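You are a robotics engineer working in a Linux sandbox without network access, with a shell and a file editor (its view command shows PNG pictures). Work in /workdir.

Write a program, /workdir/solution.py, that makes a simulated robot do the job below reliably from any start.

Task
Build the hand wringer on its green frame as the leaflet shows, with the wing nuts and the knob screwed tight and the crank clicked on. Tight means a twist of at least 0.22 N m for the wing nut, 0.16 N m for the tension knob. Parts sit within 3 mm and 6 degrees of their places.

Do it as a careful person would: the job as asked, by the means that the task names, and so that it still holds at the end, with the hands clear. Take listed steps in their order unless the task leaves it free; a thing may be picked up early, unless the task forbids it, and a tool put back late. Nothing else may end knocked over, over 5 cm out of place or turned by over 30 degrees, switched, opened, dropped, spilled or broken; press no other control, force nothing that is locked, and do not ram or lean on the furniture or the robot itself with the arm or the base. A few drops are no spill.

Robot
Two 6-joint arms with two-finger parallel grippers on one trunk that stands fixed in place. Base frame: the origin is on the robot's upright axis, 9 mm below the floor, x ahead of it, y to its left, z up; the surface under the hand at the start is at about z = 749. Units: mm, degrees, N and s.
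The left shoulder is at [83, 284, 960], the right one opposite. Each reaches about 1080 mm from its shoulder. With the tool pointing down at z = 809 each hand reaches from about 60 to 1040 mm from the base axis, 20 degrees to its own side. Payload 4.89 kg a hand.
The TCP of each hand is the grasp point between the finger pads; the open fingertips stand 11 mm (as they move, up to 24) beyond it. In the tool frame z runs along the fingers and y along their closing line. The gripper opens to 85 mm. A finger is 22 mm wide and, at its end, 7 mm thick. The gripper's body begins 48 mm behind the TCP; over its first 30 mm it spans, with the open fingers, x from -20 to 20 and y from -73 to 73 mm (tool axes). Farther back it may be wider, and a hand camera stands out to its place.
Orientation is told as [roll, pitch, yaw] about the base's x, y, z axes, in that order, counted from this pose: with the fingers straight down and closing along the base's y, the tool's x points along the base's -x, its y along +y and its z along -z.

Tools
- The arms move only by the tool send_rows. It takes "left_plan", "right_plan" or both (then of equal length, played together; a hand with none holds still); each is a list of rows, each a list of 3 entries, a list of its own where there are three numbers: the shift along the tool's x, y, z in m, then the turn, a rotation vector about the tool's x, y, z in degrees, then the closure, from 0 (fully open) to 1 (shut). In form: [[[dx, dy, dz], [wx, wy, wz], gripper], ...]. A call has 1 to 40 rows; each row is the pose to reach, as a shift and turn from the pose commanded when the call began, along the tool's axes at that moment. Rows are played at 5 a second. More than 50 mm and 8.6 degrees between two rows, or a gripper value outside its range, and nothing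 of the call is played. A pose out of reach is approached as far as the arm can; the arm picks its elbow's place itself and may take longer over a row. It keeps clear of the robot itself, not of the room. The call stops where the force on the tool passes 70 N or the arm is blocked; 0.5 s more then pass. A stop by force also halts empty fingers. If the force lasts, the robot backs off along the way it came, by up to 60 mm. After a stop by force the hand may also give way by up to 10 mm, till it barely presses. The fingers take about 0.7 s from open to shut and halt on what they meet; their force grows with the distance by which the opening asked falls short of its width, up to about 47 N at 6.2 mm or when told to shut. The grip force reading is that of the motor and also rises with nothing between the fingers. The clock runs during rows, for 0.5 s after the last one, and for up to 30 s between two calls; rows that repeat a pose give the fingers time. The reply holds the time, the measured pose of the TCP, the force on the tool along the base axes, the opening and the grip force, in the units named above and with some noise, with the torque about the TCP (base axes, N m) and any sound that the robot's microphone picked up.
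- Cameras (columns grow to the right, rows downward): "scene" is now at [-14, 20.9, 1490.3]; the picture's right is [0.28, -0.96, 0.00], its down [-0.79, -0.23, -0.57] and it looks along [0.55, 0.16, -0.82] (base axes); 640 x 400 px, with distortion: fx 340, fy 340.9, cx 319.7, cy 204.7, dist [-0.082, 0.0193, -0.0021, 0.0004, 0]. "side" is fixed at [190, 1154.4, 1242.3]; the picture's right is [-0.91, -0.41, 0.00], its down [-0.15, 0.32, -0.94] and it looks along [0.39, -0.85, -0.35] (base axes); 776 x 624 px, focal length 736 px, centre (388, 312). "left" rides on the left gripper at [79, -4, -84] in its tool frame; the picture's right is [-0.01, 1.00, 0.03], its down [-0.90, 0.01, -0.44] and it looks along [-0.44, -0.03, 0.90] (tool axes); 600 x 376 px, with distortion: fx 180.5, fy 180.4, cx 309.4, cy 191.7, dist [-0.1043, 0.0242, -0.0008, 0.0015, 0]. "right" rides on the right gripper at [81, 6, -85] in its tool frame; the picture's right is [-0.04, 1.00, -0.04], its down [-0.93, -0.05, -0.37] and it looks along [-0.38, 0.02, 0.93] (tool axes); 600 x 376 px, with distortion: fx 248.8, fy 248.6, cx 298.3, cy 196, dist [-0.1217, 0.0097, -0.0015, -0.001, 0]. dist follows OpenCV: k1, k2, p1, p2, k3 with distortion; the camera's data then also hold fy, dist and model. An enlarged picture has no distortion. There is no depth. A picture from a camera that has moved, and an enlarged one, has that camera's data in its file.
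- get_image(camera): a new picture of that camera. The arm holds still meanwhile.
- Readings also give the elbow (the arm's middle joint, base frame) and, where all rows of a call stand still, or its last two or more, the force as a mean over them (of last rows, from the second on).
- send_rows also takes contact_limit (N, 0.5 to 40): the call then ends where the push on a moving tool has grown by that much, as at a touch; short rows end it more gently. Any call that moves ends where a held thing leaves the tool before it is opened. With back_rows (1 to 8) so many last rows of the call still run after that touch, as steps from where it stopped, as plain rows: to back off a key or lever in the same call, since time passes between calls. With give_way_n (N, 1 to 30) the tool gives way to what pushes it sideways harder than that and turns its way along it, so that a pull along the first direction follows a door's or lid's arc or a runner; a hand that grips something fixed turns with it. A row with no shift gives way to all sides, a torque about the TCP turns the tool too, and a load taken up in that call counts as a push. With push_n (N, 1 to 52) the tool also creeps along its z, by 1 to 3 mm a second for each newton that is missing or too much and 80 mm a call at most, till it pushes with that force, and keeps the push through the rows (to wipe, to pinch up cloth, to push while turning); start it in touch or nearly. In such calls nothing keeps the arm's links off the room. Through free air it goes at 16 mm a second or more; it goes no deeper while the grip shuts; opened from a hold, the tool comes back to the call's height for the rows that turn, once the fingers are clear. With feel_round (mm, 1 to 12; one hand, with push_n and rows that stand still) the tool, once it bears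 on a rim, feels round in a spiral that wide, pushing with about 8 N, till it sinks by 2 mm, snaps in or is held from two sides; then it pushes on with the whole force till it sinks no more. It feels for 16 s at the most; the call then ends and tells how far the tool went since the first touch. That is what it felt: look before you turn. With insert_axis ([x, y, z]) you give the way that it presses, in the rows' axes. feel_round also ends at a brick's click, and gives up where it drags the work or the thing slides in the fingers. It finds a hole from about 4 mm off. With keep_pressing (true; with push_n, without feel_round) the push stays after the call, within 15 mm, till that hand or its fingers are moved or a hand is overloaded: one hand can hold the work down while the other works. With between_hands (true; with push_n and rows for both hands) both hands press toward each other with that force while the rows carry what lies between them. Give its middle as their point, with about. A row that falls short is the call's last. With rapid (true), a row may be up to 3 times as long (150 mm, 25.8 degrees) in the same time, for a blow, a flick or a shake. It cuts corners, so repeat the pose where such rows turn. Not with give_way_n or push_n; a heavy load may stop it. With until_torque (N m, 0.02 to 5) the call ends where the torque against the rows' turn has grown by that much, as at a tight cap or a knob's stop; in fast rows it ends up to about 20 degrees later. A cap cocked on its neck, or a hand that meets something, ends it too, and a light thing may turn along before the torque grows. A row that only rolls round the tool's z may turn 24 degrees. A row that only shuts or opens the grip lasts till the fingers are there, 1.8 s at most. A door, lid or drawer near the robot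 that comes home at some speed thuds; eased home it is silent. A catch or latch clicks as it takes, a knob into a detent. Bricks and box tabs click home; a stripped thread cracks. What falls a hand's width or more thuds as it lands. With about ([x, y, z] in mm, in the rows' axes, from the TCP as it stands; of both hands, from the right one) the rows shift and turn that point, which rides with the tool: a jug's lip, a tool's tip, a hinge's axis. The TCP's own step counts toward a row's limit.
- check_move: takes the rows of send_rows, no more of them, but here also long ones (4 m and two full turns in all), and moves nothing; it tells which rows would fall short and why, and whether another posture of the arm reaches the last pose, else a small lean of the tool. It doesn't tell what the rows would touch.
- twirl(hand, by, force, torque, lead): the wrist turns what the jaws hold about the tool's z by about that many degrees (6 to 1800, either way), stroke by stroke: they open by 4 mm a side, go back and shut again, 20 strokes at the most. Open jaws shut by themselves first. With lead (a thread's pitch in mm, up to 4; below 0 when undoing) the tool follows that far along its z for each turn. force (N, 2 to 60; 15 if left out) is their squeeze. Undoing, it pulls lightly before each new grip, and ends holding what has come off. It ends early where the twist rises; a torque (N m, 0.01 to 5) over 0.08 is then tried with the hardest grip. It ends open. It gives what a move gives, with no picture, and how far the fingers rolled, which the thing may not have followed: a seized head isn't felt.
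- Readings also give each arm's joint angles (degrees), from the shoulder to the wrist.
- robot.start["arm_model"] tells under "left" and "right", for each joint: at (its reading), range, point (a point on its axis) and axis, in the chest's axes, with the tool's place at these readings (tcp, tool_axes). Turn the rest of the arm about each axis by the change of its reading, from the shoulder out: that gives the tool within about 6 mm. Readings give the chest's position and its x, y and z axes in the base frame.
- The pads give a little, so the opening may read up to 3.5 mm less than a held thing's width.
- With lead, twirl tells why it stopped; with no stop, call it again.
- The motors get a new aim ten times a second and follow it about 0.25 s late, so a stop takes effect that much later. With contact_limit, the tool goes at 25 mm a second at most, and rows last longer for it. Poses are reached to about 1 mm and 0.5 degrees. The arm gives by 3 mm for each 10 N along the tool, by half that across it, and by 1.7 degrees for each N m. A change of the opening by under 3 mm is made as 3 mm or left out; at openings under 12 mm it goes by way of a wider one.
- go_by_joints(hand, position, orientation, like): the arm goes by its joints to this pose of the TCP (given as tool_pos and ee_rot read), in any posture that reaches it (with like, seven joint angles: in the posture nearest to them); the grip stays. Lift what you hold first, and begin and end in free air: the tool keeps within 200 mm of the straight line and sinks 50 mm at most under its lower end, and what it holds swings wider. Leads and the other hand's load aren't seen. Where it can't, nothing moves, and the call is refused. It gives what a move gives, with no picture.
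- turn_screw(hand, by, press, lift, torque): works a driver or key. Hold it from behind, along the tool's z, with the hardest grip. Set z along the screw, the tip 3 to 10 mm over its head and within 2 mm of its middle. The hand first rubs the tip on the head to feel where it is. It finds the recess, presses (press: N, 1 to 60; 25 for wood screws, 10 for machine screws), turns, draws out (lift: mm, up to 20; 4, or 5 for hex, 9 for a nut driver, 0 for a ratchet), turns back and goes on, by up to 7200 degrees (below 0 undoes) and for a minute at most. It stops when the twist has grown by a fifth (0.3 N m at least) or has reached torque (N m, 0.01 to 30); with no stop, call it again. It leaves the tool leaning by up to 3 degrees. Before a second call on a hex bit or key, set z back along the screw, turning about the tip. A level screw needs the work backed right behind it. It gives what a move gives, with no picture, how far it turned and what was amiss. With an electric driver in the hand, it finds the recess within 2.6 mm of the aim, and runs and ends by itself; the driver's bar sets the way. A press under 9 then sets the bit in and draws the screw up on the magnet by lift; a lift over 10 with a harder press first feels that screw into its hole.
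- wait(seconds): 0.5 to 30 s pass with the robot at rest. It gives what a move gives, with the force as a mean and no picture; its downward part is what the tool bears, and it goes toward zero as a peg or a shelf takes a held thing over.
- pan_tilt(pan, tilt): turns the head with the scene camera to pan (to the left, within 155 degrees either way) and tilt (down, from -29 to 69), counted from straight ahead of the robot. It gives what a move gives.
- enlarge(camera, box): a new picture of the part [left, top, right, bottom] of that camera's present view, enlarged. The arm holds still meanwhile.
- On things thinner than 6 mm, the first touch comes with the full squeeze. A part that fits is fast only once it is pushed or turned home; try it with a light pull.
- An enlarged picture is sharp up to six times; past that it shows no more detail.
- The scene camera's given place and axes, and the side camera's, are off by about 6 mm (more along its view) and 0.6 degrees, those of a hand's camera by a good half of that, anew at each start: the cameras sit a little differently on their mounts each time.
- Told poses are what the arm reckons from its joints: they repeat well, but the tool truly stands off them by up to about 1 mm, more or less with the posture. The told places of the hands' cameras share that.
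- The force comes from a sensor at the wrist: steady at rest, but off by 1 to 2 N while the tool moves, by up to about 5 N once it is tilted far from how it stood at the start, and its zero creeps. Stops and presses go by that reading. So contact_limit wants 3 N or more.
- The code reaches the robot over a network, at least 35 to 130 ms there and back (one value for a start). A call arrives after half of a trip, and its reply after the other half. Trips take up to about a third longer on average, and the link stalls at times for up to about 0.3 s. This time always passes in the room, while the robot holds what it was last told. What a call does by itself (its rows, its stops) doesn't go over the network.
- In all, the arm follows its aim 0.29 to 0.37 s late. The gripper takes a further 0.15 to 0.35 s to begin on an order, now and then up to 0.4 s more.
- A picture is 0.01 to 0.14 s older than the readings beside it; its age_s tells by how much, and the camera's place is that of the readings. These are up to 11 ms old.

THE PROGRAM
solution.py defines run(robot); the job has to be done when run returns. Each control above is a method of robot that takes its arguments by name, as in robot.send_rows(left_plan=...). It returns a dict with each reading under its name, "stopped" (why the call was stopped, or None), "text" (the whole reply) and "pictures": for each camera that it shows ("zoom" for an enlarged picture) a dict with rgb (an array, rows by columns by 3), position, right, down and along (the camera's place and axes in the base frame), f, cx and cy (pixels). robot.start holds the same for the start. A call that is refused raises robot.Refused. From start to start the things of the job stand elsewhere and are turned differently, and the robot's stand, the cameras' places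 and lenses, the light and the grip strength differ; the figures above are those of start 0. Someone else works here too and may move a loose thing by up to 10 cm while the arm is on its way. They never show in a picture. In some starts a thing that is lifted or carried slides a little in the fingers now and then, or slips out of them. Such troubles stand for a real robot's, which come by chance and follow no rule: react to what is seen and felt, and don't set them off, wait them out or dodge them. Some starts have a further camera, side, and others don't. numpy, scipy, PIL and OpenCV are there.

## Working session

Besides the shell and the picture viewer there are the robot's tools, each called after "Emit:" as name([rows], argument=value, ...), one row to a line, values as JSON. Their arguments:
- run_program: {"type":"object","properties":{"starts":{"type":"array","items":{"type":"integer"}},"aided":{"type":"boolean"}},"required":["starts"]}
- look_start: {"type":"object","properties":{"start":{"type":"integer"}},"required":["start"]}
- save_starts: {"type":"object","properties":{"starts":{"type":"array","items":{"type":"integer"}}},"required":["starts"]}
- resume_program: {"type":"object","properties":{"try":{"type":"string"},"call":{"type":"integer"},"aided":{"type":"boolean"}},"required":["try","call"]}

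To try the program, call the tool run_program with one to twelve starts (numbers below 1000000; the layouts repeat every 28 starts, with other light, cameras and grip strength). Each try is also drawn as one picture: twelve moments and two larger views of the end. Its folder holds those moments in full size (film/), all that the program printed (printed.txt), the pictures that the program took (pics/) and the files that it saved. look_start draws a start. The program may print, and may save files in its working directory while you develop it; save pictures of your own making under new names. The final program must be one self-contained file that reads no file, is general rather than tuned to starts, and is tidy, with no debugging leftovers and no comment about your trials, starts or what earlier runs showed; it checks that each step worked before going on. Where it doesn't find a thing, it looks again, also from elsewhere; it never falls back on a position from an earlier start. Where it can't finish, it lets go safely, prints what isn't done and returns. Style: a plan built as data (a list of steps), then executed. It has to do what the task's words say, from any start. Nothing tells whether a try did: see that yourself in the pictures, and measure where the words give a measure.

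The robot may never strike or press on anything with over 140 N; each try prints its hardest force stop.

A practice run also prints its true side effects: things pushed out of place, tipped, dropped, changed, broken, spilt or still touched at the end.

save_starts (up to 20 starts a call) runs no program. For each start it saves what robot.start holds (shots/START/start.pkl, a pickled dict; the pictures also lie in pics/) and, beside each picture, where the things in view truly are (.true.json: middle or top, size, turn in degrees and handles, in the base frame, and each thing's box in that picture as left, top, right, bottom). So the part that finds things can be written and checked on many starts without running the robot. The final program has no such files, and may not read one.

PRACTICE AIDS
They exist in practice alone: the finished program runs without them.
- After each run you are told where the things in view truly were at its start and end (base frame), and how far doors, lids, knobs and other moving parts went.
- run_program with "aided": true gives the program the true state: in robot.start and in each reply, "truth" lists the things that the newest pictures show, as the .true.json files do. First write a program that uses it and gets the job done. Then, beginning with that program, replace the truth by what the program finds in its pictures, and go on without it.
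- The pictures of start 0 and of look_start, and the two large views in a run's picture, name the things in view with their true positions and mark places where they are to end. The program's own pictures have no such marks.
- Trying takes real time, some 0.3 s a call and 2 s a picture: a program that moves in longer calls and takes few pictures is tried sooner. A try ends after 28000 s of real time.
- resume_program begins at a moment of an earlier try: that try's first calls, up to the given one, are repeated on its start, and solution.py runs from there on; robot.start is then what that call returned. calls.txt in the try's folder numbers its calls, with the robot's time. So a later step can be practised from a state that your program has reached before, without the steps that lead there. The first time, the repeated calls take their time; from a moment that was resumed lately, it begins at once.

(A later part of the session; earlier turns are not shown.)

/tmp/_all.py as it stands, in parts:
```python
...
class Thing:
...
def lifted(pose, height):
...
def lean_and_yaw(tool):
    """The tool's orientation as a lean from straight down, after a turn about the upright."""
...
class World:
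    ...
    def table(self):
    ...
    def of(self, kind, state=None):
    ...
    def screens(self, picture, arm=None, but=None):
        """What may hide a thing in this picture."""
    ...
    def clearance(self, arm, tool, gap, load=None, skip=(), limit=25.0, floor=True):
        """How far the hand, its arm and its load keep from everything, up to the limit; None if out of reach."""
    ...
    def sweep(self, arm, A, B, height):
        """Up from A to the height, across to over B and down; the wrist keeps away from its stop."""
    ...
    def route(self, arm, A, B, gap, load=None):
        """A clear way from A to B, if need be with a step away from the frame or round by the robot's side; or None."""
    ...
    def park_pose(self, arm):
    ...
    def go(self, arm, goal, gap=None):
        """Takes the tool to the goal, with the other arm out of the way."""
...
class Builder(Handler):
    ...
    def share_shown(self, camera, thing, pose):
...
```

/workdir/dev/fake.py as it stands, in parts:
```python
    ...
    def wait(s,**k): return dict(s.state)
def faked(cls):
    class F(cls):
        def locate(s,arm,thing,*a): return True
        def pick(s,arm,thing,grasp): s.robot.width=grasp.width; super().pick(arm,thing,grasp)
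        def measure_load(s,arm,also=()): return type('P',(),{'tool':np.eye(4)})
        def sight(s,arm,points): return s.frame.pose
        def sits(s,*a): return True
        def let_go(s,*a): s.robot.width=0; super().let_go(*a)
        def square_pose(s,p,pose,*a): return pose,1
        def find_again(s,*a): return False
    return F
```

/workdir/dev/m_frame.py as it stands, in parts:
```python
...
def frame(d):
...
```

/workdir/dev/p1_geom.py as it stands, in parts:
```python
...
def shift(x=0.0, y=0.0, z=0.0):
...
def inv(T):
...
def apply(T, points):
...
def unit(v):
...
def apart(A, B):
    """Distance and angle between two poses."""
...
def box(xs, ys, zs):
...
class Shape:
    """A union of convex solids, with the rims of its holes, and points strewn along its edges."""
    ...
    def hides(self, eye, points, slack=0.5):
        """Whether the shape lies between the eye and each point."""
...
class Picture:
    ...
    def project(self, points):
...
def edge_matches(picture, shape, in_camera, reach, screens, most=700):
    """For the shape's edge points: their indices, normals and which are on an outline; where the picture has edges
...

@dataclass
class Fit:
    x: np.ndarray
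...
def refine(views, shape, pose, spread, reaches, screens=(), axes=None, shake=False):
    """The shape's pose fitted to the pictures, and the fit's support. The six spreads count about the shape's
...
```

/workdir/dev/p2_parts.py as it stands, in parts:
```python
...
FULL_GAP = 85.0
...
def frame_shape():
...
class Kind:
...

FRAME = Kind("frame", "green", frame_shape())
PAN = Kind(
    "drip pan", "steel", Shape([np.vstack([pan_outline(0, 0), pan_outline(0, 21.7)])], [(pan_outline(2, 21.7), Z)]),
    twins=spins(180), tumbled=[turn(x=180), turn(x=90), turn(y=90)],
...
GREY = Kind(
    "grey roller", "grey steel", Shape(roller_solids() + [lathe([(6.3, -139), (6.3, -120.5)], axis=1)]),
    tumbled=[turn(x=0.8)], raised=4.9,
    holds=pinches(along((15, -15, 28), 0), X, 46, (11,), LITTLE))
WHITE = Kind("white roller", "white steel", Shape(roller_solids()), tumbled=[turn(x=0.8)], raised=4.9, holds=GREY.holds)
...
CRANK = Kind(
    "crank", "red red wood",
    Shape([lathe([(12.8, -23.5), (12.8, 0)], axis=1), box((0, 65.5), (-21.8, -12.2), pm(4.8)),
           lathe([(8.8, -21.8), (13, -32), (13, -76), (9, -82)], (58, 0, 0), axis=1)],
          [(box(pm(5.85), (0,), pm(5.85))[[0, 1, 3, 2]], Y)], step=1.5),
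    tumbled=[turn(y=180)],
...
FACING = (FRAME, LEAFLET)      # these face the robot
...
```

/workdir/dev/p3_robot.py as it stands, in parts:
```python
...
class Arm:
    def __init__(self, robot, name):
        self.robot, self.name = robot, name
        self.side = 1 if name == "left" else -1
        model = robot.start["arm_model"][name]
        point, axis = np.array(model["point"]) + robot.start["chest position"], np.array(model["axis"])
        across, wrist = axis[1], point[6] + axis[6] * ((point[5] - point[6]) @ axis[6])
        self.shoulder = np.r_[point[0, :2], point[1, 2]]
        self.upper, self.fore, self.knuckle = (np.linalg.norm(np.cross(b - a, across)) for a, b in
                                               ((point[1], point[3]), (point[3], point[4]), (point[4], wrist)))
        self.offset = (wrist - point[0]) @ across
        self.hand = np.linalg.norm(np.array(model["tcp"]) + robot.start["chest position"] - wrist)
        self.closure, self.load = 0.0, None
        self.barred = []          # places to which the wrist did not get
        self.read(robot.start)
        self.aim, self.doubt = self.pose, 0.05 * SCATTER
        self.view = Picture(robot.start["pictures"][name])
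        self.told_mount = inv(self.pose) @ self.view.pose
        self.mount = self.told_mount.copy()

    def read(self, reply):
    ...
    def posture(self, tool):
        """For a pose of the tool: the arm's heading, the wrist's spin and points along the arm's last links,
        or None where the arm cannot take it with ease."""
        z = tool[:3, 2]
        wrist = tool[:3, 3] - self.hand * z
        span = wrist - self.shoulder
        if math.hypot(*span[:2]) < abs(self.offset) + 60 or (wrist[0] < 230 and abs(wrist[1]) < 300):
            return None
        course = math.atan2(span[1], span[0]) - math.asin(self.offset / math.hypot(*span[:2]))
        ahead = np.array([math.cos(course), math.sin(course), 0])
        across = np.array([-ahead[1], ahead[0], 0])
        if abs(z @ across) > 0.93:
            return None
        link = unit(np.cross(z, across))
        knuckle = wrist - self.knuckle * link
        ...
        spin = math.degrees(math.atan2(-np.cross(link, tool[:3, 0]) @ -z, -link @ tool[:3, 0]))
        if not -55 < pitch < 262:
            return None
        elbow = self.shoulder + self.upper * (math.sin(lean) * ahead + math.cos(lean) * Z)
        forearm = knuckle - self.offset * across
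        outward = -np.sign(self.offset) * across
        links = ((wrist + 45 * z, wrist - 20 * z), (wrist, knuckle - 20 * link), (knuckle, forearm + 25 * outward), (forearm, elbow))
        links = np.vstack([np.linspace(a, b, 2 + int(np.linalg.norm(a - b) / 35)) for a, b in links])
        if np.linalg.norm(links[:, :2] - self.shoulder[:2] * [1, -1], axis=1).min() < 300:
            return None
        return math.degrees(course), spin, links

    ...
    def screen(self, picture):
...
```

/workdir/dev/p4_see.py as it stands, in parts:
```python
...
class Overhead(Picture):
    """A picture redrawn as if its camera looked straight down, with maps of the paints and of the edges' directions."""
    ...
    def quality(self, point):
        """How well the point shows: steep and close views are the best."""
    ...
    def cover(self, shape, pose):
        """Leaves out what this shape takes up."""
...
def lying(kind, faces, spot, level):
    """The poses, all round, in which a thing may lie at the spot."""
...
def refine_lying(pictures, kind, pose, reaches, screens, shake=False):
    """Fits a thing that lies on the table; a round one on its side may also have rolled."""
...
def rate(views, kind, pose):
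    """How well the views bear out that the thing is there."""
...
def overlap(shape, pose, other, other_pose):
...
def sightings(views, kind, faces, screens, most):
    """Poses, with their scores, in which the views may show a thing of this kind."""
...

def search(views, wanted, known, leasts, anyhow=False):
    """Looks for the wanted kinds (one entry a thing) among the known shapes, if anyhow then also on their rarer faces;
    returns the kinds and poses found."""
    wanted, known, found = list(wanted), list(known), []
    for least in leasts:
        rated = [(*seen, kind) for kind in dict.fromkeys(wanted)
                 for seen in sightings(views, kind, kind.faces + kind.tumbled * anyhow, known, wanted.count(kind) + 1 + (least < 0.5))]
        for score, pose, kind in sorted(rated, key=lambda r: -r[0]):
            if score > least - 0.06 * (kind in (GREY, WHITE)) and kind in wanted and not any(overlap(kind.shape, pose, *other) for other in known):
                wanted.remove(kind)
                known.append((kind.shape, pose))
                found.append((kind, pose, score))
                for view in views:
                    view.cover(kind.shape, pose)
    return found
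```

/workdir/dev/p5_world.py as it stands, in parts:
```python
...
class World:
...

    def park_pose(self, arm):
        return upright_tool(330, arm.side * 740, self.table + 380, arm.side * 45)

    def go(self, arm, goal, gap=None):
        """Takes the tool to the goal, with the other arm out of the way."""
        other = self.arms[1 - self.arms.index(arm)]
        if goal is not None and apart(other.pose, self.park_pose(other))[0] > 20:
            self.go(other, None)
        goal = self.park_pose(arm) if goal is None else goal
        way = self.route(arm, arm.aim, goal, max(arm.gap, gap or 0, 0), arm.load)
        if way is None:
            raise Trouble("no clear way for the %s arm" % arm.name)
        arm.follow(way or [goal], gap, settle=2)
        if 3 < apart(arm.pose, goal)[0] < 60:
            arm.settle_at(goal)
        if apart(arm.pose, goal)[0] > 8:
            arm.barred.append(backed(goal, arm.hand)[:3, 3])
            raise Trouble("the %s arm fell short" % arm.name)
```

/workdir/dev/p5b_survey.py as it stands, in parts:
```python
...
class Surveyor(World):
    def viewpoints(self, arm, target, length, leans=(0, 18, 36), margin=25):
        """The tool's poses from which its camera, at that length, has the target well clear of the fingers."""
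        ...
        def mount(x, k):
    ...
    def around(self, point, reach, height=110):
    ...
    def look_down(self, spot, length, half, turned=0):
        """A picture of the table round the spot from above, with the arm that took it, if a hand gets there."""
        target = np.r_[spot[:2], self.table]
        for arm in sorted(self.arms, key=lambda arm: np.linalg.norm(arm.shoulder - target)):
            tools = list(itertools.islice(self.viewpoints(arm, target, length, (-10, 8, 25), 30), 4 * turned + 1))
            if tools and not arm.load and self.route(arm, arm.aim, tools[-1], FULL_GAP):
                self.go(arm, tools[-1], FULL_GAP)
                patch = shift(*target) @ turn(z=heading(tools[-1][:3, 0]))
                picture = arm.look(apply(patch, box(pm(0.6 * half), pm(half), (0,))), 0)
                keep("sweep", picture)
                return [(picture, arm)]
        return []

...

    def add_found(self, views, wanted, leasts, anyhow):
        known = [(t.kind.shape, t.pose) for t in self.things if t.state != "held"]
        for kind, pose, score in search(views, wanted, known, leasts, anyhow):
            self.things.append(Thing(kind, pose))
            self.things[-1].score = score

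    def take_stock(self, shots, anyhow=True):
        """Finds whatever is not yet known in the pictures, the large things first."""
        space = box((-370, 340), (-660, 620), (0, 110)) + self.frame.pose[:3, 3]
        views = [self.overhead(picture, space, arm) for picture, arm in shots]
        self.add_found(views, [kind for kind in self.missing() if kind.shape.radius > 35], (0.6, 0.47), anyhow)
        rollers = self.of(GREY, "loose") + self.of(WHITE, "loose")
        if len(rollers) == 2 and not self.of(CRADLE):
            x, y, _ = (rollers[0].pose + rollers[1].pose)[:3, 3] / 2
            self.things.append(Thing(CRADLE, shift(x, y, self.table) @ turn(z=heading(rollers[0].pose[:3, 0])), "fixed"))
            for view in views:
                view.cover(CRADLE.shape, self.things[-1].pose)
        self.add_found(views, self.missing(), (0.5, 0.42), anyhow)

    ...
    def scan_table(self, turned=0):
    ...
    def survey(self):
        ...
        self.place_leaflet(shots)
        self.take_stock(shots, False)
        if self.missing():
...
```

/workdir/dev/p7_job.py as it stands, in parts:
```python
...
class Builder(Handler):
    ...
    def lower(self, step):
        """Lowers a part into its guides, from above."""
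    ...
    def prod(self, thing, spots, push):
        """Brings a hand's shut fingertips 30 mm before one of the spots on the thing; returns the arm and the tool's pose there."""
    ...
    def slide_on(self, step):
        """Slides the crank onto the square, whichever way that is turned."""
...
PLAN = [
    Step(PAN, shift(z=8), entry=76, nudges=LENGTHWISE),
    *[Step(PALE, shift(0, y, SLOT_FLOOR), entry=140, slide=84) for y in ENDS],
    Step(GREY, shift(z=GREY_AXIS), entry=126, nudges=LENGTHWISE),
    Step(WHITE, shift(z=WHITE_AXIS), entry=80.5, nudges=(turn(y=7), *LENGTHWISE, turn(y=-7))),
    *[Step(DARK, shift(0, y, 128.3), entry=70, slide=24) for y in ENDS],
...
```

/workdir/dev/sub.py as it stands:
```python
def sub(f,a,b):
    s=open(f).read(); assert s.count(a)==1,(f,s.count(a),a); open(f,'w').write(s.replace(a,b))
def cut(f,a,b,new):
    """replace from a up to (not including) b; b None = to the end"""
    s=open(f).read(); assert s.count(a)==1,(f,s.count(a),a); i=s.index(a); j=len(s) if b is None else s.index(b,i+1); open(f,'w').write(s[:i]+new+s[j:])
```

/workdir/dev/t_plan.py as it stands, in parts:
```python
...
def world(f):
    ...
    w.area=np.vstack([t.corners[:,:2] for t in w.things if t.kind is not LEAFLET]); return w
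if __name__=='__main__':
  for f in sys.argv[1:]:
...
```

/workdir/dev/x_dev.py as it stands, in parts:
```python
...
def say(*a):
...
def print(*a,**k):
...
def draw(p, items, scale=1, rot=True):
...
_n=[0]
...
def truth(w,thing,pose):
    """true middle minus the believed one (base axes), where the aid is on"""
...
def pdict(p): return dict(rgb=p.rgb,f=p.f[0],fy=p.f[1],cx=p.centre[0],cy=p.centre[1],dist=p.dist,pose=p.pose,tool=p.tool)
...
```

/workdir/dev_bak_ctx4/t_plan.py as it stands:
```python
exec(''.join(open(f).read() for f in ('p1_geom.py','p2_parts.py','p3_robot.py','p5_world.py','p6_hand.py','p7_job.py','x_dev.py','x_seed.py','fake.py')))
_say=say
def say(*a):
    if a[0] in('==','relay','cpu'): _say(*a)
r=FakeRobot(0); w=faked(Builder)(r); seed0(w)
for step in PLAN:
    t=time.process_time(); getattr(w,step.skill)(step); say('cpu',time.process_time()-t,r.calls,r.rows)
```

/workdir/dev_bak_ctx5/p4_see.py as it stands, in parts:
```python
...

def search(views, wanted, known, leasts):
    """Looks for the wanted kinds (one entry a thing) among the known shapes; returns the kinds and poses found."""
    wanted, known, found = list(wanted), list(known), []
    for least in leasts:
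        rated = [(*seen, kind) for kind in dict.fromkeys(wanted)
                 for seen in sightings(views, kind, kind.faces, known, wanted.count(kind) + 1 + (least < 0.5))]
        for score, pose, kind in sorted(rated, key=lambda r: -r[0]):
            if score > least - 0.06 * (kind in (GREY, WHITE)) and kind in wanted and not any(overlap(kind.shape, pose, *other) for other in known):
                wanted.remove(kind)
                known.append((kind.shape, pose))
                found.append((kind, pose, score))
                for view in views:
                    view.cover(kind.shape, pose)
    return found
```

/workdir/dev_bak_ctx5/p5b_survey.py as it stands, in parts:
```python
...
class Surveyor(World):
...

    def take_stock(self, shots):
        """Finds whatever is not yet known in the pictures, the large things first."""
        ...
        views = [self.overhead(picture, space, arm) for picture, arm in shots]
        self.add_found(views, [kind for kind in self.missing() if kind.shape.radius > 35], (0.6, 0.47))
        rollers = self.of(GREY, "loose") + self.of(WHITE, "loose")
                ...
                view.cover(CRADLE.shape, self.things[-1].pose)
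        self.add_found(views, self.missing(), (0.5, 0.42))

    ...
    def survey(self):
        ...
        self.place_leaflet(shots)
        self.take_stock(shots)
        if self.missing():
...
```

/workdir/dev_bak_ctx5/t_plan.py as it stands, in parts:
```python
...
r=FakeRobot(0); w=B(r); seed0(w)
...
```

```bash
cd /workdir; R=runs/030_start32/pics; python3 dev/mont.py /tmp/m.png 3 0.8 $R/058_zoom.png $R/060_zoom.png $R/063_zoom.png $R/065_zoom.png $R/068_zoom.png $R/072_zoom.png; grep -n "enlarge\|get_image" runs/030_start32/calls.txt | sed -n 14,30p | cut -c1-60
```

```text
34:34 78.0 s enlarge
36:36 80.7 s enlarge
39:39 116.0 s enlarge
41:41 119.5 s enlarge
44:44 129.2 s enlarge
46:46 132.8 s enlarge
48:48 136.3 s enlarge
50:50 139.7 s enlarge
52:52 149.3 s enlarge
56:56 155.6 s enlarge
62:62 169.0 s enlarge
64:64 172.9 s enlarge
67:67 183.8 s enlarge
69:69 186.5 s enlarge
72:72 195.9 s enlarge
74:74 199.2 s enlarge
76:76 202.8 s enlarge
```

View /tmp/m.png

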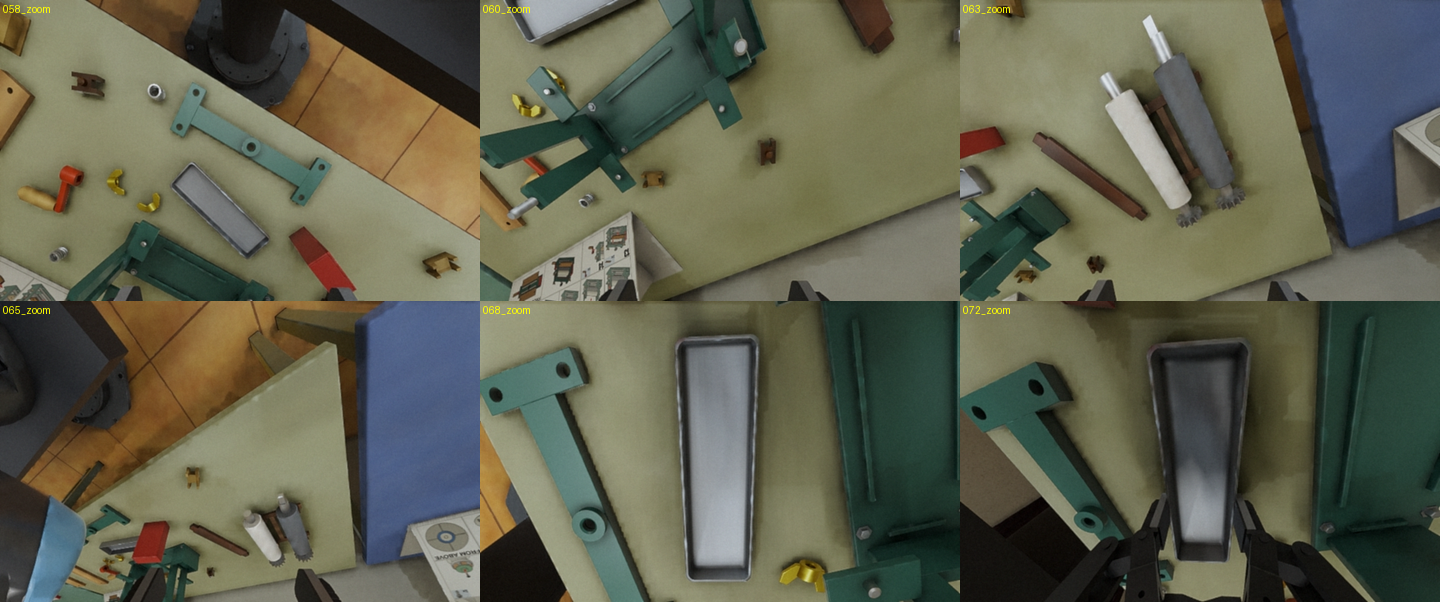

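```bash
cd /workdir; R=runs/030_start32/pics; python3 dev/mont.py /tmp/m.png 3 0.8 $R/080_zoom.png $R/082_zoom.png $R/086_zoom.png $R/092_zoom.png $R/094_zoom.png $R/099_zoom.png
```

```text
(no output)
```

View /tmp/m.png

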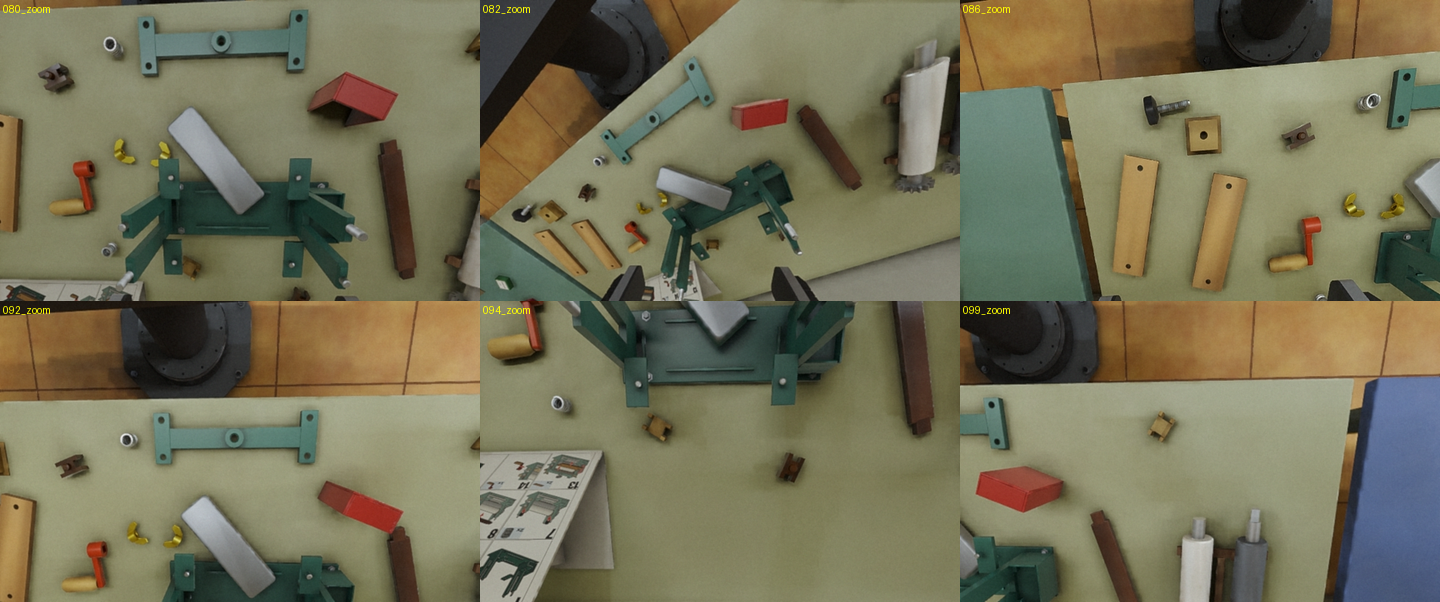

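```bash
cd /workdir; grep -n "slipped" runs/0{28,29,30}*/printed.txt | cut -c1-140; grep -n -B6 -A3 "slipped" runs/030_start33/log.txt | cut -c1-200 | head -70; cat runs/030_start33/printed.txt | tail -5 | cut -c1-300
```

```text
runs/029_start0/printed.txt:17:Trying to lower the drip pan: the drip pan slipped from the fingers.
runs/029_start0/printed.txt:182:Trying to start the wing nut: the wing nut slipped from the fingers.
runs/030_start32/printed.txt:1:Fitting the drip pan: the drip pan slipped from the fingers.
runs/030_start33/printed.txt:2:Fitting the gear guard: the gear guard slipped from the fingers.
runs/030_start33/printed.txt:3:Fitting the gear guard: the gear guard slipped from the fingers.
runs/030_start33/printed.txt:4:Fitting the gear guard: the gear guard slipped from the fingers.
runs/030_start33/printed.txt:8:Fitting the wing nut: the wing nut slipped from the fingers.
runs/030_start33/printed.txt:9:Fitting the wing nut: the wing nut slipped from the fingers.
157- in hand [0.82, 0.83, 0.82, 0.75, 0.82, 0.83] 0.94 [-0.15  0.07  0.15 -0.04 -0.01 -0.05  0.11] TRUE[-0.3 -1.8 -0.3]
158- set down [ 0.42  0.87  0.66  0.23 -0.03  0.01] [ 0.2  0.4 -0.2]
159- let go 77.2 [-0.5  0.7  0.3] None
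160- locate gear guard left 0.85 [ 0.58  0.25 -0.48 -0.01 -0.06  0.14]
161- grip False 64.4 64 [-0.26  0.35 -0.45  0.04  0.19  0.14] [-0.6  0.1  0. ]
162- locate gear guard left 0.92 [-1.01  0.01  0.7  -0.06 -0.04 -0.21]
163:Fitting the gear guard: the gear guard slipped from the fingers.
164-found again gear guard 0.89 [452.72 411.65 760.24] [0. 1. 0.]
165-relay gear guard left 64 3.0 [468.5  366.47 745.39   0.     0.     0.  ]
166- locate gear guard left 0.86 [ 3.31  0.52  0.42 -0.02  0.45 -0.01]
167- grip False 64.0 64 [ 0.26 -0.29 -0.47  0.02  0.02 -0.03] [-1.2 -0.6  0.7]
168- locate gear guard left 0.77 [-0.09  0.05 -0.24  0.    0.16  0.  ]
169:Fitting the gear guard: the gear guard slipped from the fingers.
170-found again gear guard 0.72 [314.15 318.19 760.32] [-0. -1.  0.]
171-relay gear guard left 64 8.0 [448.5  312.62 760.29 -90.    -0.    -0.  ]
172- locate gear guard left 0.98 [-3.42 -0.52 -1.04  0.    1.61  0.02]
--
178- let go 77.2 [ 0.2  1.7 -0.1] None
179-relay gear guard left 64 3.0 [448.5  366.47 745.39   0.     0.     0.  ]
180- locate gear guard left 0.98 [-0.81 -0.62  0.26 -0.02 -0.23 -0.04]
181- grip False 64.0 64 [-0.28 -0.03 -0.18 -0.19 -0.12  0.14] [-1.8 -0.5  1.1]
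182- locate gear guard left 0.94 [-0.56 -0.12 -0.13  0.01 -0.1  -0.04]
183-  HEARD 325 thud
184:Fitting the gear guard: the gear guard slipped from the fingers.
185-found again gear guard 0.89 [473.16 376.17 760.19] [-0.  1. -0.]
186-relay gear guard left 64 3.0 [468.5  366.47 745.39   0.     0.     0.  ]
187- locate gear guard left 0.79 [ 2.62 -0.45 -0.65  0.02  0.3  -0.01]
--
278- grip False 39.3 39.8 [-0.22 -0.12 -0.12  0.12 -0.01 -0.02] [ 0.5 -0.7 -0.9]
279- locate wing nut right 0.96 [-0.61 -0.04 -0.41  0.17 -0.41 -1.03]
280-== wing nut right 3.53 (array([ 48.06, -22.33,   0.  ]), 65.07720907332111)
281- in hand [0.76, 0.76, 0.76, 0.76, 0.76, 0.76] 0.87 [-0.32 -0.57  1.08 -0.33  0.55  0.19  0.18] TRUE[-0.3 -1.3  0. ]
282- guide 0.98 [-0.62  0.55 -0.01  0.    0.01  0.02]
283-  MISS 520 [ 1.22 -1.31 -1.82  0.15 -0.06 -0.13] True [-7.1  3.8 -1.8] [14.7, 21.1, 0.0, 116.9, 179.0, 51.9, -35.7] 
284:Fitting the wing nut: the wing nut slipped from the fingers.
285-  MISS 522 [ 0.73 -0.51 -1.83  0.22  0.04 -0.37] True [-7.6 -1.7 -0.4] [14.8, 21.0, 0.0, 117.0, 178.9, 52.0, -35.9] 
286-  MISS 523 [ 0.14 -2.23 -1.04  0.7  -0.06  0.19] True [ 1.8 -0.3 -0.6] [14.7, 14.2, 0.0, 118.2, 170.1, 52.4, -20.5] 
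287:Fitting the wing nut: the wing nut slipped from the fingers.
288-  MISS 527 [ 2.78 -0.92 -0.76  0.1  -0.1   0.4 ] True [-0.2 -0.2 -0.1] [25.7, 20.9, 0.0, 58.2, 79.2, 89.9, 25.4] 
289- seated 0.09 1.45 [-1.39  0.35 -0.27 -0.03  0.01 -0.  ] TRUE[ 23.1  11.3 -29.8]
290- seated 0.06 1.9 [ 1.24 -1.45  0.04 -0.01  0.01  0.  ] TRUE[ 23.1  11.3 -29.8]
Fitting the wing nut: there is no room to take the wing nut.
Fitting the wing nut: there is no room to take the wing nut.
Fitting the tension knob: there is no room to take the tension knob.
Fitting the tension knob: there is no room to take the tension knob.
The wringer is built.
```

```bash
cd /workdir/dev; cat > /tmp/e1.py <<'EOF'
from sub import *
sub('p1_geom.py','''@dataclass
class Fit:''','''def evidence(picture, shape, pose, screens):
    """The length of the shape's edges that the picture bears out, less that of those which it does not."""
    match = edge_matches(picture, shape, inv(picture.pose) @ pose, 0.6, screens, None)
    return shape.weight[match[0]] @ (np.minimum(2 * match[4].max(1), 1) - 0.55) if match else 0


@dataclass
class Fit:''')
sub('p2_parts.py','''FRAME = Kind("frame", "green", frame_shape())
''','''FRAME = Kind("frame", "green", frame_shape())
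UPPER_FRAME = Shape([solid for solid in FRAME.shape.solids if solid[:, 2].max() > 15], step=6.0)
''')
cut('p4_see.py','def search(views',None,'''def search(views, wanted, known, leasts):
    """Looks for the wanted kinds (one entry a thing) among the known shapes; returns the kinds and poses found."""
    wanted, known, found = list(wanted), list(known), []
    for least in leasts:
        rated = [(*seen, kind) for kind in dict.fromkeys(wanted)
                 for seen in sightings(views, kind, kind.faces, known, wanted.count(kind) + 1 + (least < 0.5))]
        for score, pose, kind in sorted(rated, key=lambda r: -r[0]):
            if score > least - 0.06 * (kind in (GREY, WHITE)) and kind in wanted and not any(overlap(kind.shape, pose, *other) for other in known):
                wanted.remove(kind)
                known.append((kind.shape, pose))
                found.append((kind, pose, score))
                for view in views:
                    view.cover(kind.shape, pose)
    return found


def best_pose(views, kind, guess, screens):
    """How the thing lies, on whichever face or propped up, by close views from several sides; and that fit's support."""
    shape, pictures = kind.shape, [view.source for view in views]
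    middle = apply(guess, shape.centre)
    steepest = max(views, key=lambda view: view.quality(middle))
    starts = [guess]
    for face in kind.faces + kind.tumbled:
        matches = sorted(steepest.match(kind, lying(kind, [face], middle[:2], steepest.level), 25), key=lambda m: -m[0])
        for _ in range(2):
            starts += [pose for _, pose, _ in matches[:1]]
            matches = [m for m in matches if all(apart(m[1], starts[-1] @ twin)[1] > 50 for twin in kind.twins)]

    def worth(fit):
        return sum(evidence(picture, shape, fit[0], screens) for picture in pictures)
    flat = sorted((refine_lying(pictures, kind, start, (5, 3, 2, 1, 0.6), screens) for start in starts), key=worth)
    ray = (steepest.pose[:3, 3] - middle) / (steepest.pose[2, 3] - middle[2])
    propped = max((refine(pictures, shape, shift(*ray * height) @ pose, (6, 6, 6, 12, 12, 12), (8, 5, 4, 3, 2, 1, 0.6), screens)
                   for pose, _ in flat[-4:] for height in (2, 10)), key=worth)
    say("  best pose", [(round(worth(f)), round(f[1], 2), f[0][2, :3].round(1).tolist()) for f in flat[-4:] + [propped]])      # dev
    return propped if worth(propped) > worth(flat[-1]) + 0.25 * abs(worth(flat[-1])) else flat[-1]
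''')
sub('p5b_survey.py','''    def add_found(self, views, wanted, leasts, anyhow):
        known = [(t.kind.shape, t.pose) for t in self.things if t.state != "held"]
        for kind, pose, score in search(views, wanted, known, leasts, anyhow):''','''    def add_found(self, views, wanted, leasts):
        for kind, pose, score in search(views, wanted, self.screens(None), leasts):''')
sub('p5b_survey.py','def take_stock(self, shots, anyhow=True):','def take_stock(self, shots):')
sub('p5b_survey.py','(0.6, 0.47), anyhow)','(0.6, 0.47))')
sub('p5b_survey.py','(0.5, 0.42), anyhow)','(0.5, 0.42))')
sub('p5b_survey.py','self.take_stock(shots, False)','self.take_stock(shots)')
cut('p5b_survey.py','    def find_again(',None,'''    def share_shown(self, eye, thing, but):
        """How much of the thing is not hidden from the eye by the others."""
        points = apply(thing.pose, thing.kind.shape.skin[::len(thing.kind.shape.skin) // 60 + 1])
        shown = np.ones(len(points), bool)
        for shape, pose in self.screens(None, but=but):
            shown &= ~shape.hides(apply(inv(pose), eye), apply(inv(pose), points))
        return shown.mean()

    def round_trip(self, thing, count, but):
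        """Takes a hand to so many places round the thing from which it shows well, and yields the arm at each."""
        choices, rays, last = [], [], None
        for arm, length in itertools.product(self.arms, thing.kind.shape.radius + np.array((190, 280, 380))):
            for tool in self.viewpoints(arm, thing.centre, length, (-10, 10, 30), 15) if not arm.load else ():
                eye = apply(tool, arm.mount[:3, 3])
                choices.append((self.share_shown(eye, thing, but) - length / 600, unit(eye - thing.centre), arm, tool))
        while choices and len(rays) < count:
            worth = [shown + 0.15 * (arm is last) + 0.8 * min([np.linalg.norm(ray - other) for other in rays] or [ray[2]])
                     for shown, ray, arm, _ in choices]
            _, ray, arm, tool = choices.pop(int(np.argmax(worth)))
            if self.route(arm, arm.aim, tool, FULL_GAP) is not None:
                self.go(arm, tool, FULL_GAP)
                rays.append(ray)
                last = arm
                yield arm

    def inspect(self, thing):
        """Looks at a thing closely, from several sides, to tell how it lies; returns whether it is what it seemed."""
        space = self.around(thing.centre, thing.kind.shape.radius + 30, 40)
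        views = []
        for arm in self.round_trip(thing, 3, thing):
            picture = arm.look(space, 0)
            views.append(Overhead(picture, space, [(UPPER_FRAME, self.frame.pose), arm.screen(picture)]))
        if not views:
            return False
        guess = thing.pose      # dev
        thing.pose, support = best_pose(views, thing.kind, thing.pose, self.backdrop(thing))
        score = rate(views, thing.kind, thing.pose)
        say(" inspect", thing.kind.name, support, score, thing.centre, thing.pose[2, :3], truth(self, thing, thing.pose))
        inspected(self, views, thing, guess)      # dev
        return support > 0.6 and score > 0.35 and support + score > 1.2

    def backdrop(self, but=None, paint=""):
        """The shapes among which a thing that has fallen is looked for; with a paint, only the frame, the leaflet
        and those of that paint."""
        return [(UPPER_FRAME if t is self.frame else t.kind.shape, t.pose) for t in self.things
                if t is not but and t.state not in ("held", "lost") and (paint in t.kind.paints or t.kind in FACING)]

    def find_again(self, kind, spot):
        """Looks for a thing that is not where it was: round that spot first, then all over the table.
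        Returns whether it is found."""
        half, mirages = kind.shape.radius + 120, []
        space = box((-420, 380), (-700, 680), (0, 110)) + self.frame.pose[:3, 3]
        for look in (lambda: self.look_down(spot, 2 * half + 30, 1.6 * half) + self.look_down(spot, 440, 400, 1),
                     self.scan_table, lambda: self.scan_table(1)):
            shots = look()
            for known in (self.backdrop(), self.backdrop(paint=kind.paints.split()[0])):
                views = [Overhead(picture, space, known + [arm.screen(picture)]) for picture, arm in shots]
                seen = sorted(sightings(views, kind, kind.faces + kind.tumbled, known, 3), key=lambda s: -s[0])
                say(" sightings", kind.name, [(round(s, 2), apply(T, kind.shape.centre)[:2].round().tolist()) for s, T in seen[:5]])
                for score, pose in seen:
                    thing = Thing(kind, pose)
                    if score > 0.38 and all(np.linalg.norm(thing.centre - other) > 25 for other in mirages):
                        mirages.append(thing.centre)
                        self.things.append(thing)
                        if self.inspect(thing):
                            return True
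                        self.things.remove(thing)
        return False
''')
EOF
PYTHONPATH=. python3 /tmp/e1.py
cat >> x_dev.py <<'EOF'
def inspected(w,views,thing,guess):
    ims=[]
    for v in views:
        p=v.source; uv=p.project(thing.corners); c=(uv.min(0)+uv.max(0))/2; h=max(np.ptp(uv,axis=0).max()/2*1.5,30); s=150/h
        im=draw(p,[(thing.kind.shape,thing.pose)],s,False); M=np.float32([[1,0,150-(c[0]+.5)*s],[0,1,150-(c[1]+.5)*s]])
        ims.append(cv2.warpAffine(im,M,(300,300))[::-1,::-1])
    Image.fromarray(np.hstack(ims)).save(f'd{_n[0]:03d}_inspect_{thing.kind.name.replace(" ","_")}.jpg',quality=90)
    with open('inspect.pkl','ab') as f: pickle.dump(dict(n=w.robot._n,kind=thing.kind.name,guess=guess,after=thing.pose,pics=[pdict(v.source) for v in views],truth=w.robot._truth,things=[(t.kind.name,t.pose,t.state) for t in w.things if t is not thing]),f)
EOF
cat > fake.py.new <<'EOF'
def faked(cls):
    class F(cls):
        def locate(s,arm,thing,*a): return True
        def pick(s,arm,thing,grasp): s.robot.width=grasp.width; super().pick(arm,thing,grasp)
        def measure_load(s,arm,also=()): return type('P',(),{'tool':np.eye(4)})
        def sight(s,arm,points): return s.frame.pose
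        def sits(s,arm,thing,seat): thing.pose=seat; return True
        def stands(s,*a): return True
        def let_go(s,*a): s.robot.width=0; super().let_go(*a)
        def find_again(s,*a): return False
        def press_on(s,step,thing):
            seat = s.frame.pose @ step.seat
            s.prod(thing, apply(seat, [(0, -31, 0)]), seat[:3, 1] * [1, 1, 0])
    return F
EOF
python3 - <<'EOF'
s=open('fake.py').read(); open('fake.py','w').write(s[:s.index('def faked')]+open('fake.py.new').read())
EOF
rm fake.py.new
(python3 t_plan.py ../runs/029_start*/state_cal.pkl > /tmp/a.txt 2>&1 &
python3 t_plan.py ../runs/030_start*/state_cal.pkl > /tmp/b.txt 2>&1; wait); cat /tmp/a.txt /tmp/b.txt | tail -40
```

```text
029_start0 [] drip:l0 pale:l1@68 cpu12 pale:r5@18 grey:l0 white:l0 dark:l0@14 dark:r0@12 coil:l0 coil:l0 press:l0 gear:l0 top:l0 wing:r4 wing:r4 tensi:r2 feed:r0/22 feed:l0/22 crank:r0 | 33 2039
029_start29 [] drip:r0 pale:r5@16 pale:l2@66 grey:l0 white:l0 dark:l0@14 dark:r2@16 coil:l0 coil:r0 press:r0 gear:l0 top:l0 wing:r5 wing:r4 tensi:r2 feed:l0/22 (Rr) feed:l1/22 crank:r0 | 29 2204
029_start30 [] drip:l0 pale:l5@18 pale:l0@74 grey:l0 white:l0 dark:l0@14 (Rr) dark:l0@12 coil:l0 coil:r1 press:l0 gear:l0 top:l0 wing:r4 wing:l5 tensi:l3 feed:r0/22 feed:r1/22 FAIL[crank: no clear way for the right arm] | 33 1894
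030_start31 [] drip:l0 pale:l5@18 cpu12 pale:l0@74 grey:l0 white:l0 dark:l0@14 dark:r0@12 coil:l0 coil:r1 press:l2 gear:l0 top:l0 (Rl) wing:l0 (Rr) wing:l4 tensi:r2 feed:r0/22 feed:l0/22 crank:r0 | 38 2237
030_start32 [] drip:l0 pale:l5@18 pale:l5@16 grey:l0 white:l0 dark:l0@14 dark:l0@12 coil:l0 coil:r0 press:l0 gear:l0 top:l0 wing:l5 (Rl) wing:l4 (Rr) tensi:r2 feed:r0/22 feed:l0/22 crank:r0 | 31 2145
030_start33 [] drip:l1 pale:r5@16 cpu10 (Rl) FAIL[pale bearing block: no clear way for the right arm] FAIL[grey roller: no clear way for the right arm] FAIL[white roller: no clear way for the right arm] FAIL[dark bearing block: no clear way for the right arm] FAIL[dark bearing block: no clear way for the right arm] FAIL[coil spring: no clear way for the right arm] FAIL[coil spring: no clear way for the right arm] FAIL[pressure bar: no clear way for the right arm] FAIL[gear guard: no clear way for the right arm] FAIL[top bridge: no clear way for the right arm] FAIL[wing nut: no clear way for the right arm] FAIL[wing nut: no clear way for the right arm] (Rr) FAIL[tension knob: no clear way for the right arm] FAIL[feed board: no clear way for the right arm] FAIL[feed board: no clear way for the right arm] FAIL[crank: no clear way for the right arm] | 38 287
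030_start37 [] drip:l0 pale:r4@18 pale:l0@74 grey:l0 white:l0 dark:l0@14 dark:l0@12 coil:l0 coil:l0 (Rr) press:l0 gear:l0 top:l0 wing:l4 (Rr) wing:r2 tensi:r3 feed:l0/22 FAIL[feed board: no hand gets to the place of the feed board] (Rr) crank:r0 | 27 2131
```

```bash
cd /workdir/dev; cat > /tmp/d1.py <<'EOF'
import sys; sys.argv=['x']
exec(open('t_plan.py').read().replace("__name__=='__main__'","False"))
w=world('../runs/030_start33/state_cal.pkl')
for st in PLAN[:2]: w.lower(st)
a=w.arms[1]
print(a.aim.round(2), lean_and_yaw(a.aim), a.posture(a.aim) and a.posture(a.aim)[:2], w.clearance(a,a.aim,a.gap), w.frame.pose[:3,3])
for h in range(0,300,20):
    T=lifted(a.aim,h); print(h,a.posture(T) and np.round(a.posture(T)[:2]),w.clearance(a,T,a.gap))
P=w.park_pose(a)
rise,ac,sink=w.sweep(a,a.aim,P,w.table+400)
print([(a.posture(T) and round(a.posture(T)[1]),w.clearance(a,T,a.gap)) for T in ac])
EOF
python3 /tmp/d1.py
```

```text
[[ -0.7    0.09   0.7  463.58]
 [  0.06   1.    -0.06 250.99]
 [ -0.71   0.    -0.71 948.16]
 [  0.     0.     0.     1.  ]] (array([ -3.86, -44.83,   0.  ]), -4.9227909266788945) None None [573.4  136.14 745.39]
0 None None
20 None None
40 None None
60 None None
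80 None None
100 None None
120 None None
140 None None
160 None None
180 None None
200 None None
220 None None
240 None None
260 None None
280 None None
[(None, None), (None, None), (-58, 25.0), (-58, 25.0), (-57, 25.0), (-57, 25.0), (-56, 25.0), (-54, 25.0), (-52, 25.0), (-50, 25.0), (-47, 25.0), (-43, 25.0), (-38, 25.0), (-32, 25.0), (-25, 25.0), (-17, 25.0), (-9, 25.0), (-1, 25.0), (5, 25.0), (11, 25.0), (15, 25.0), (18, 25.0), (21, 25.0), (22, 25.0), (23, 25.0), (23, 25.0)]
```

```bash
cd /workdir/dev; cat > /tmp/e1.py <<'EOF'
from sub import *
sub('p3_robot.py','''        self.read(robot.start)
''','''        self.leeway = 0           # by how much it may come nearer to the robot itself than is easy for it
        self.read(robot.start)
''')
sub('p3_robot.py','(wrist[0] < 230 and','(wrist[0] < 230 - self.leeway and')
sub('p3_robot.py','axis=1).min() < 300:','axis=1).min() < 300 - self.leeway:')
sub('p5_world.py','''        way = self.route(arm, arm.aim, goal, max(arm.gap, gap or 0, 0), arm.load)
        if way is None:
            raise''','''        way = self.way_to(arm, goal, gap)
        if way is None:
            raise''')
sub('p5_world.py','''    def park_pose(''','''    def way_to(self, arm, goal, gap=None):
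        """A clear way from where the hand is, even if that is in a cramped place; or None."""
        arm.leeway = 0 if arm.posture(arm.aim) else 70
        way = self.route(arm, arm.aim, goal, max(arm.gap, gap or 0, 0), arm.load)
        arm.leeway = 0
        return way

    def park_pose(''')
sub('p5b_survey.py','self.route(arm, arm.aim, tools[-1], FULL_GAP)','self.way_to(arm, tools[-1], FULL_GAP)')
sub('p5b_survey.py','self.route(arm, arm.aim, tool, FULL_GAP) is not None','self.way_to(arm, tool, FULL_GAP)')
EOF
PYTHONPATH=. python3 /tmp/e1.py; ls ../runs/019*/sweep.pkl | wc -l
(python3 t_plan.py ../runs/029_start30/state_cal.pkl ../runs/019_start11[3-8]/sweep.pkl > /tmp/a.txt 2>&1 &
python3 t_plan.py ../runs/030_start33/state_cal.pkl ../runs/019_start119/sweep.pkl ../runs/019_start12[0134]/sweep.pkl > /tmp/b.txt 2>&1; wait); cat /tmp/a.txt /tmp/b.txt | tail -40 | cut -c1-700
```

```text
12
029_start30 [] drip:l0 pale:l5@18 cpu8 pale:l0@74 grey:l0 white:l0 dark:l0@14 (Rr) dark:l0@12 coil:l0 coil:r1 press:l0 gear:l0 top:l0 wing:r4 wing:l5 tensi:l3 feed:r0/22 feed:r1/22 FAIL[crank: no clear way for the right arm] | 34 1894
Traceback (most recent call last):
  File "/workdir/dev/t_plan.py", line 18, in <module>
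    w=world(f); LOG.clear(); t0=time.process_time()
  File "/workdir/dev/t_plan.py", line 14, in world
    w.things=[Thing(KA[t[0]],t[1],t[2]) for t in d['things']]; w.frame=w.of(FRAME)[0]
                                  ~^^^
IndexError: tuple index out of range
030_start33 [] drip:l1 pale:r5@16 cpu11 (Rl) pale:l0@74 grey:l0 white:l0 dark:l0@14 dark:r0@12 coil:l0 coil:r0 press:r0 gear:l0 top:l0 wing:l5 (Rl) wing:l0 (Rr) tensi:r2 feed:l0/22 feed:r1/22 crank:r0 | 45 2310
Traceback (most recent call last):
  File "/workdir/dev/t_plan.py", line 18, in <module>
    w=world(f); LOG.clear(); t0=time.process_time()
  File "/workdir/dev/t_plan.py", line 14, in world
    w.things=[Thing(KA[t[0]],t[1],t[2]) for t in d['things']]; w.frame=w.of(FRAME)[0]
                                  ~^^^
IndexError: tuple index out of range
```

```bash
cd /workdir/dev; sed -i "s/Thing(KA\[t\[0\]\],t\[1\],t\[2\])/Thing(KA[t[0]],t[1],t[2] if len(t)>2 else 'fixed' if t[0] in ('frame','leaflet','cradle') else 'loose')/" t_plan.py; ls ../runs/019_start113; ls /tmp/*.pkl /tmp/*/*.pkl 2>/dev/null | head -30; cat > /tmp/d1.py <<'EOF'
import sys,traceback; sys.argv=['x']
exec(open('t_plan.py').read().replace("__name__=='__main__'","False"))
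w=world('../runs/029_start30/state_cal.pkl')
for st in PLAN[:-1]:
    t=w.of(st.kind,'loose')[0]; t.pose=w.frame.pose@st.seat; t.state='fitted'
st=PLAN[-1]
try:
    w.slide_on(st); w.press_on(st,w.of(CRANK)[0])
except Trouble: traceback.print_exc()
a=w.arms[1]
print(a.aim.round(2), lean_and_yaw(a.aim), a.posture(a.aim) and a.posture(a.aim)[:2], w.clearance(a,a.aim,a.gap), w.frame.pose[:3,3])
EOF
python3 /tmp/d1.py
```

```text
calls.txt
film
film.png
pics
printed.txt
solution.py
sweep.pkl
/tmp/col.pkl
[[  0.27  -0.91   0.33 524.3 ]
 [ -0.72   0.04   0.69  18.03]
 [ -0.64  -0.42  -0.64 838.77]
 [  0.     0.     0.     1.  ]] (array([ 45.28, -21.54,   0.  ]), 97.95862845504452) (18.514473328216326, 67.010266882809) 20.085083080612137 [540.32 216.15 741.24]
```

```bash
cd /workdir/dev; cat > /tmp/d1.py <<'EOF'
import sys,traceback; sys.argv=['x']
exec(open('t_plan.py').read().replace("__name__=='__main__'","False"))
w=world('../runs/029_start30/state_cal.pkl')
for st in PLAN[:-1]: getattr(w,st.put)(st)
st=PLAN[-1]
try:
    w.slide_on(st); w.press_on(st,w.of(CRANK)[0])
except Trouble: traceback.print_exc()
a=w.arms[1]
print(a.aim.round(2), lean_and_yaw(a.aim), a.posture(a.aim) and a.posture(a.aim)[:2], w.clearance(a,a.aim,a.gap), w.frame.pose[:3,3])
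EOF
python3 /tmp/d1.py
```

```text
[[ -0.04  -0.93  -0.37 634.04]
 [ -1.     0.04   0.02 186.98]
 [  0.     0.37  -0.93 913.97]
 [  0.     0.     0.     1.  ]] (array([ 0.97, 21.98, -0.  ]), 87.46523684594622) None None [540.32 216.15 741.24]Traceback (most recent call last):
  File "/tmp/d1.py", line 7, in <module>
    w.slide_on(st); w.press_on(st,w.of(CRANK)[0])
    ~~~~~~~~~~^^^^
  File "/tmp/_all.py", line 1976, in slide_on
    square = inv(self.frame.pose) @ self.find_square(self.frame.pose @ step.seat)
                                    ~~~~~~~~~~~~~~~~^^^^^^^^^^^^^^^^^^^^^^^^^^^^^
  File "/tmp/_all.py", line 1963, in find_square
    self.go(arm, tool, FULL_GAP)
    ~~~~~~~^^^^^^^^^^^^^^^^^^^^^
  File "/tmp/_all.py", line 1207, in go
    raise Trouble("no clear way for the %s arm" % arm.name)
Trouble: no clear way for the right arm
```

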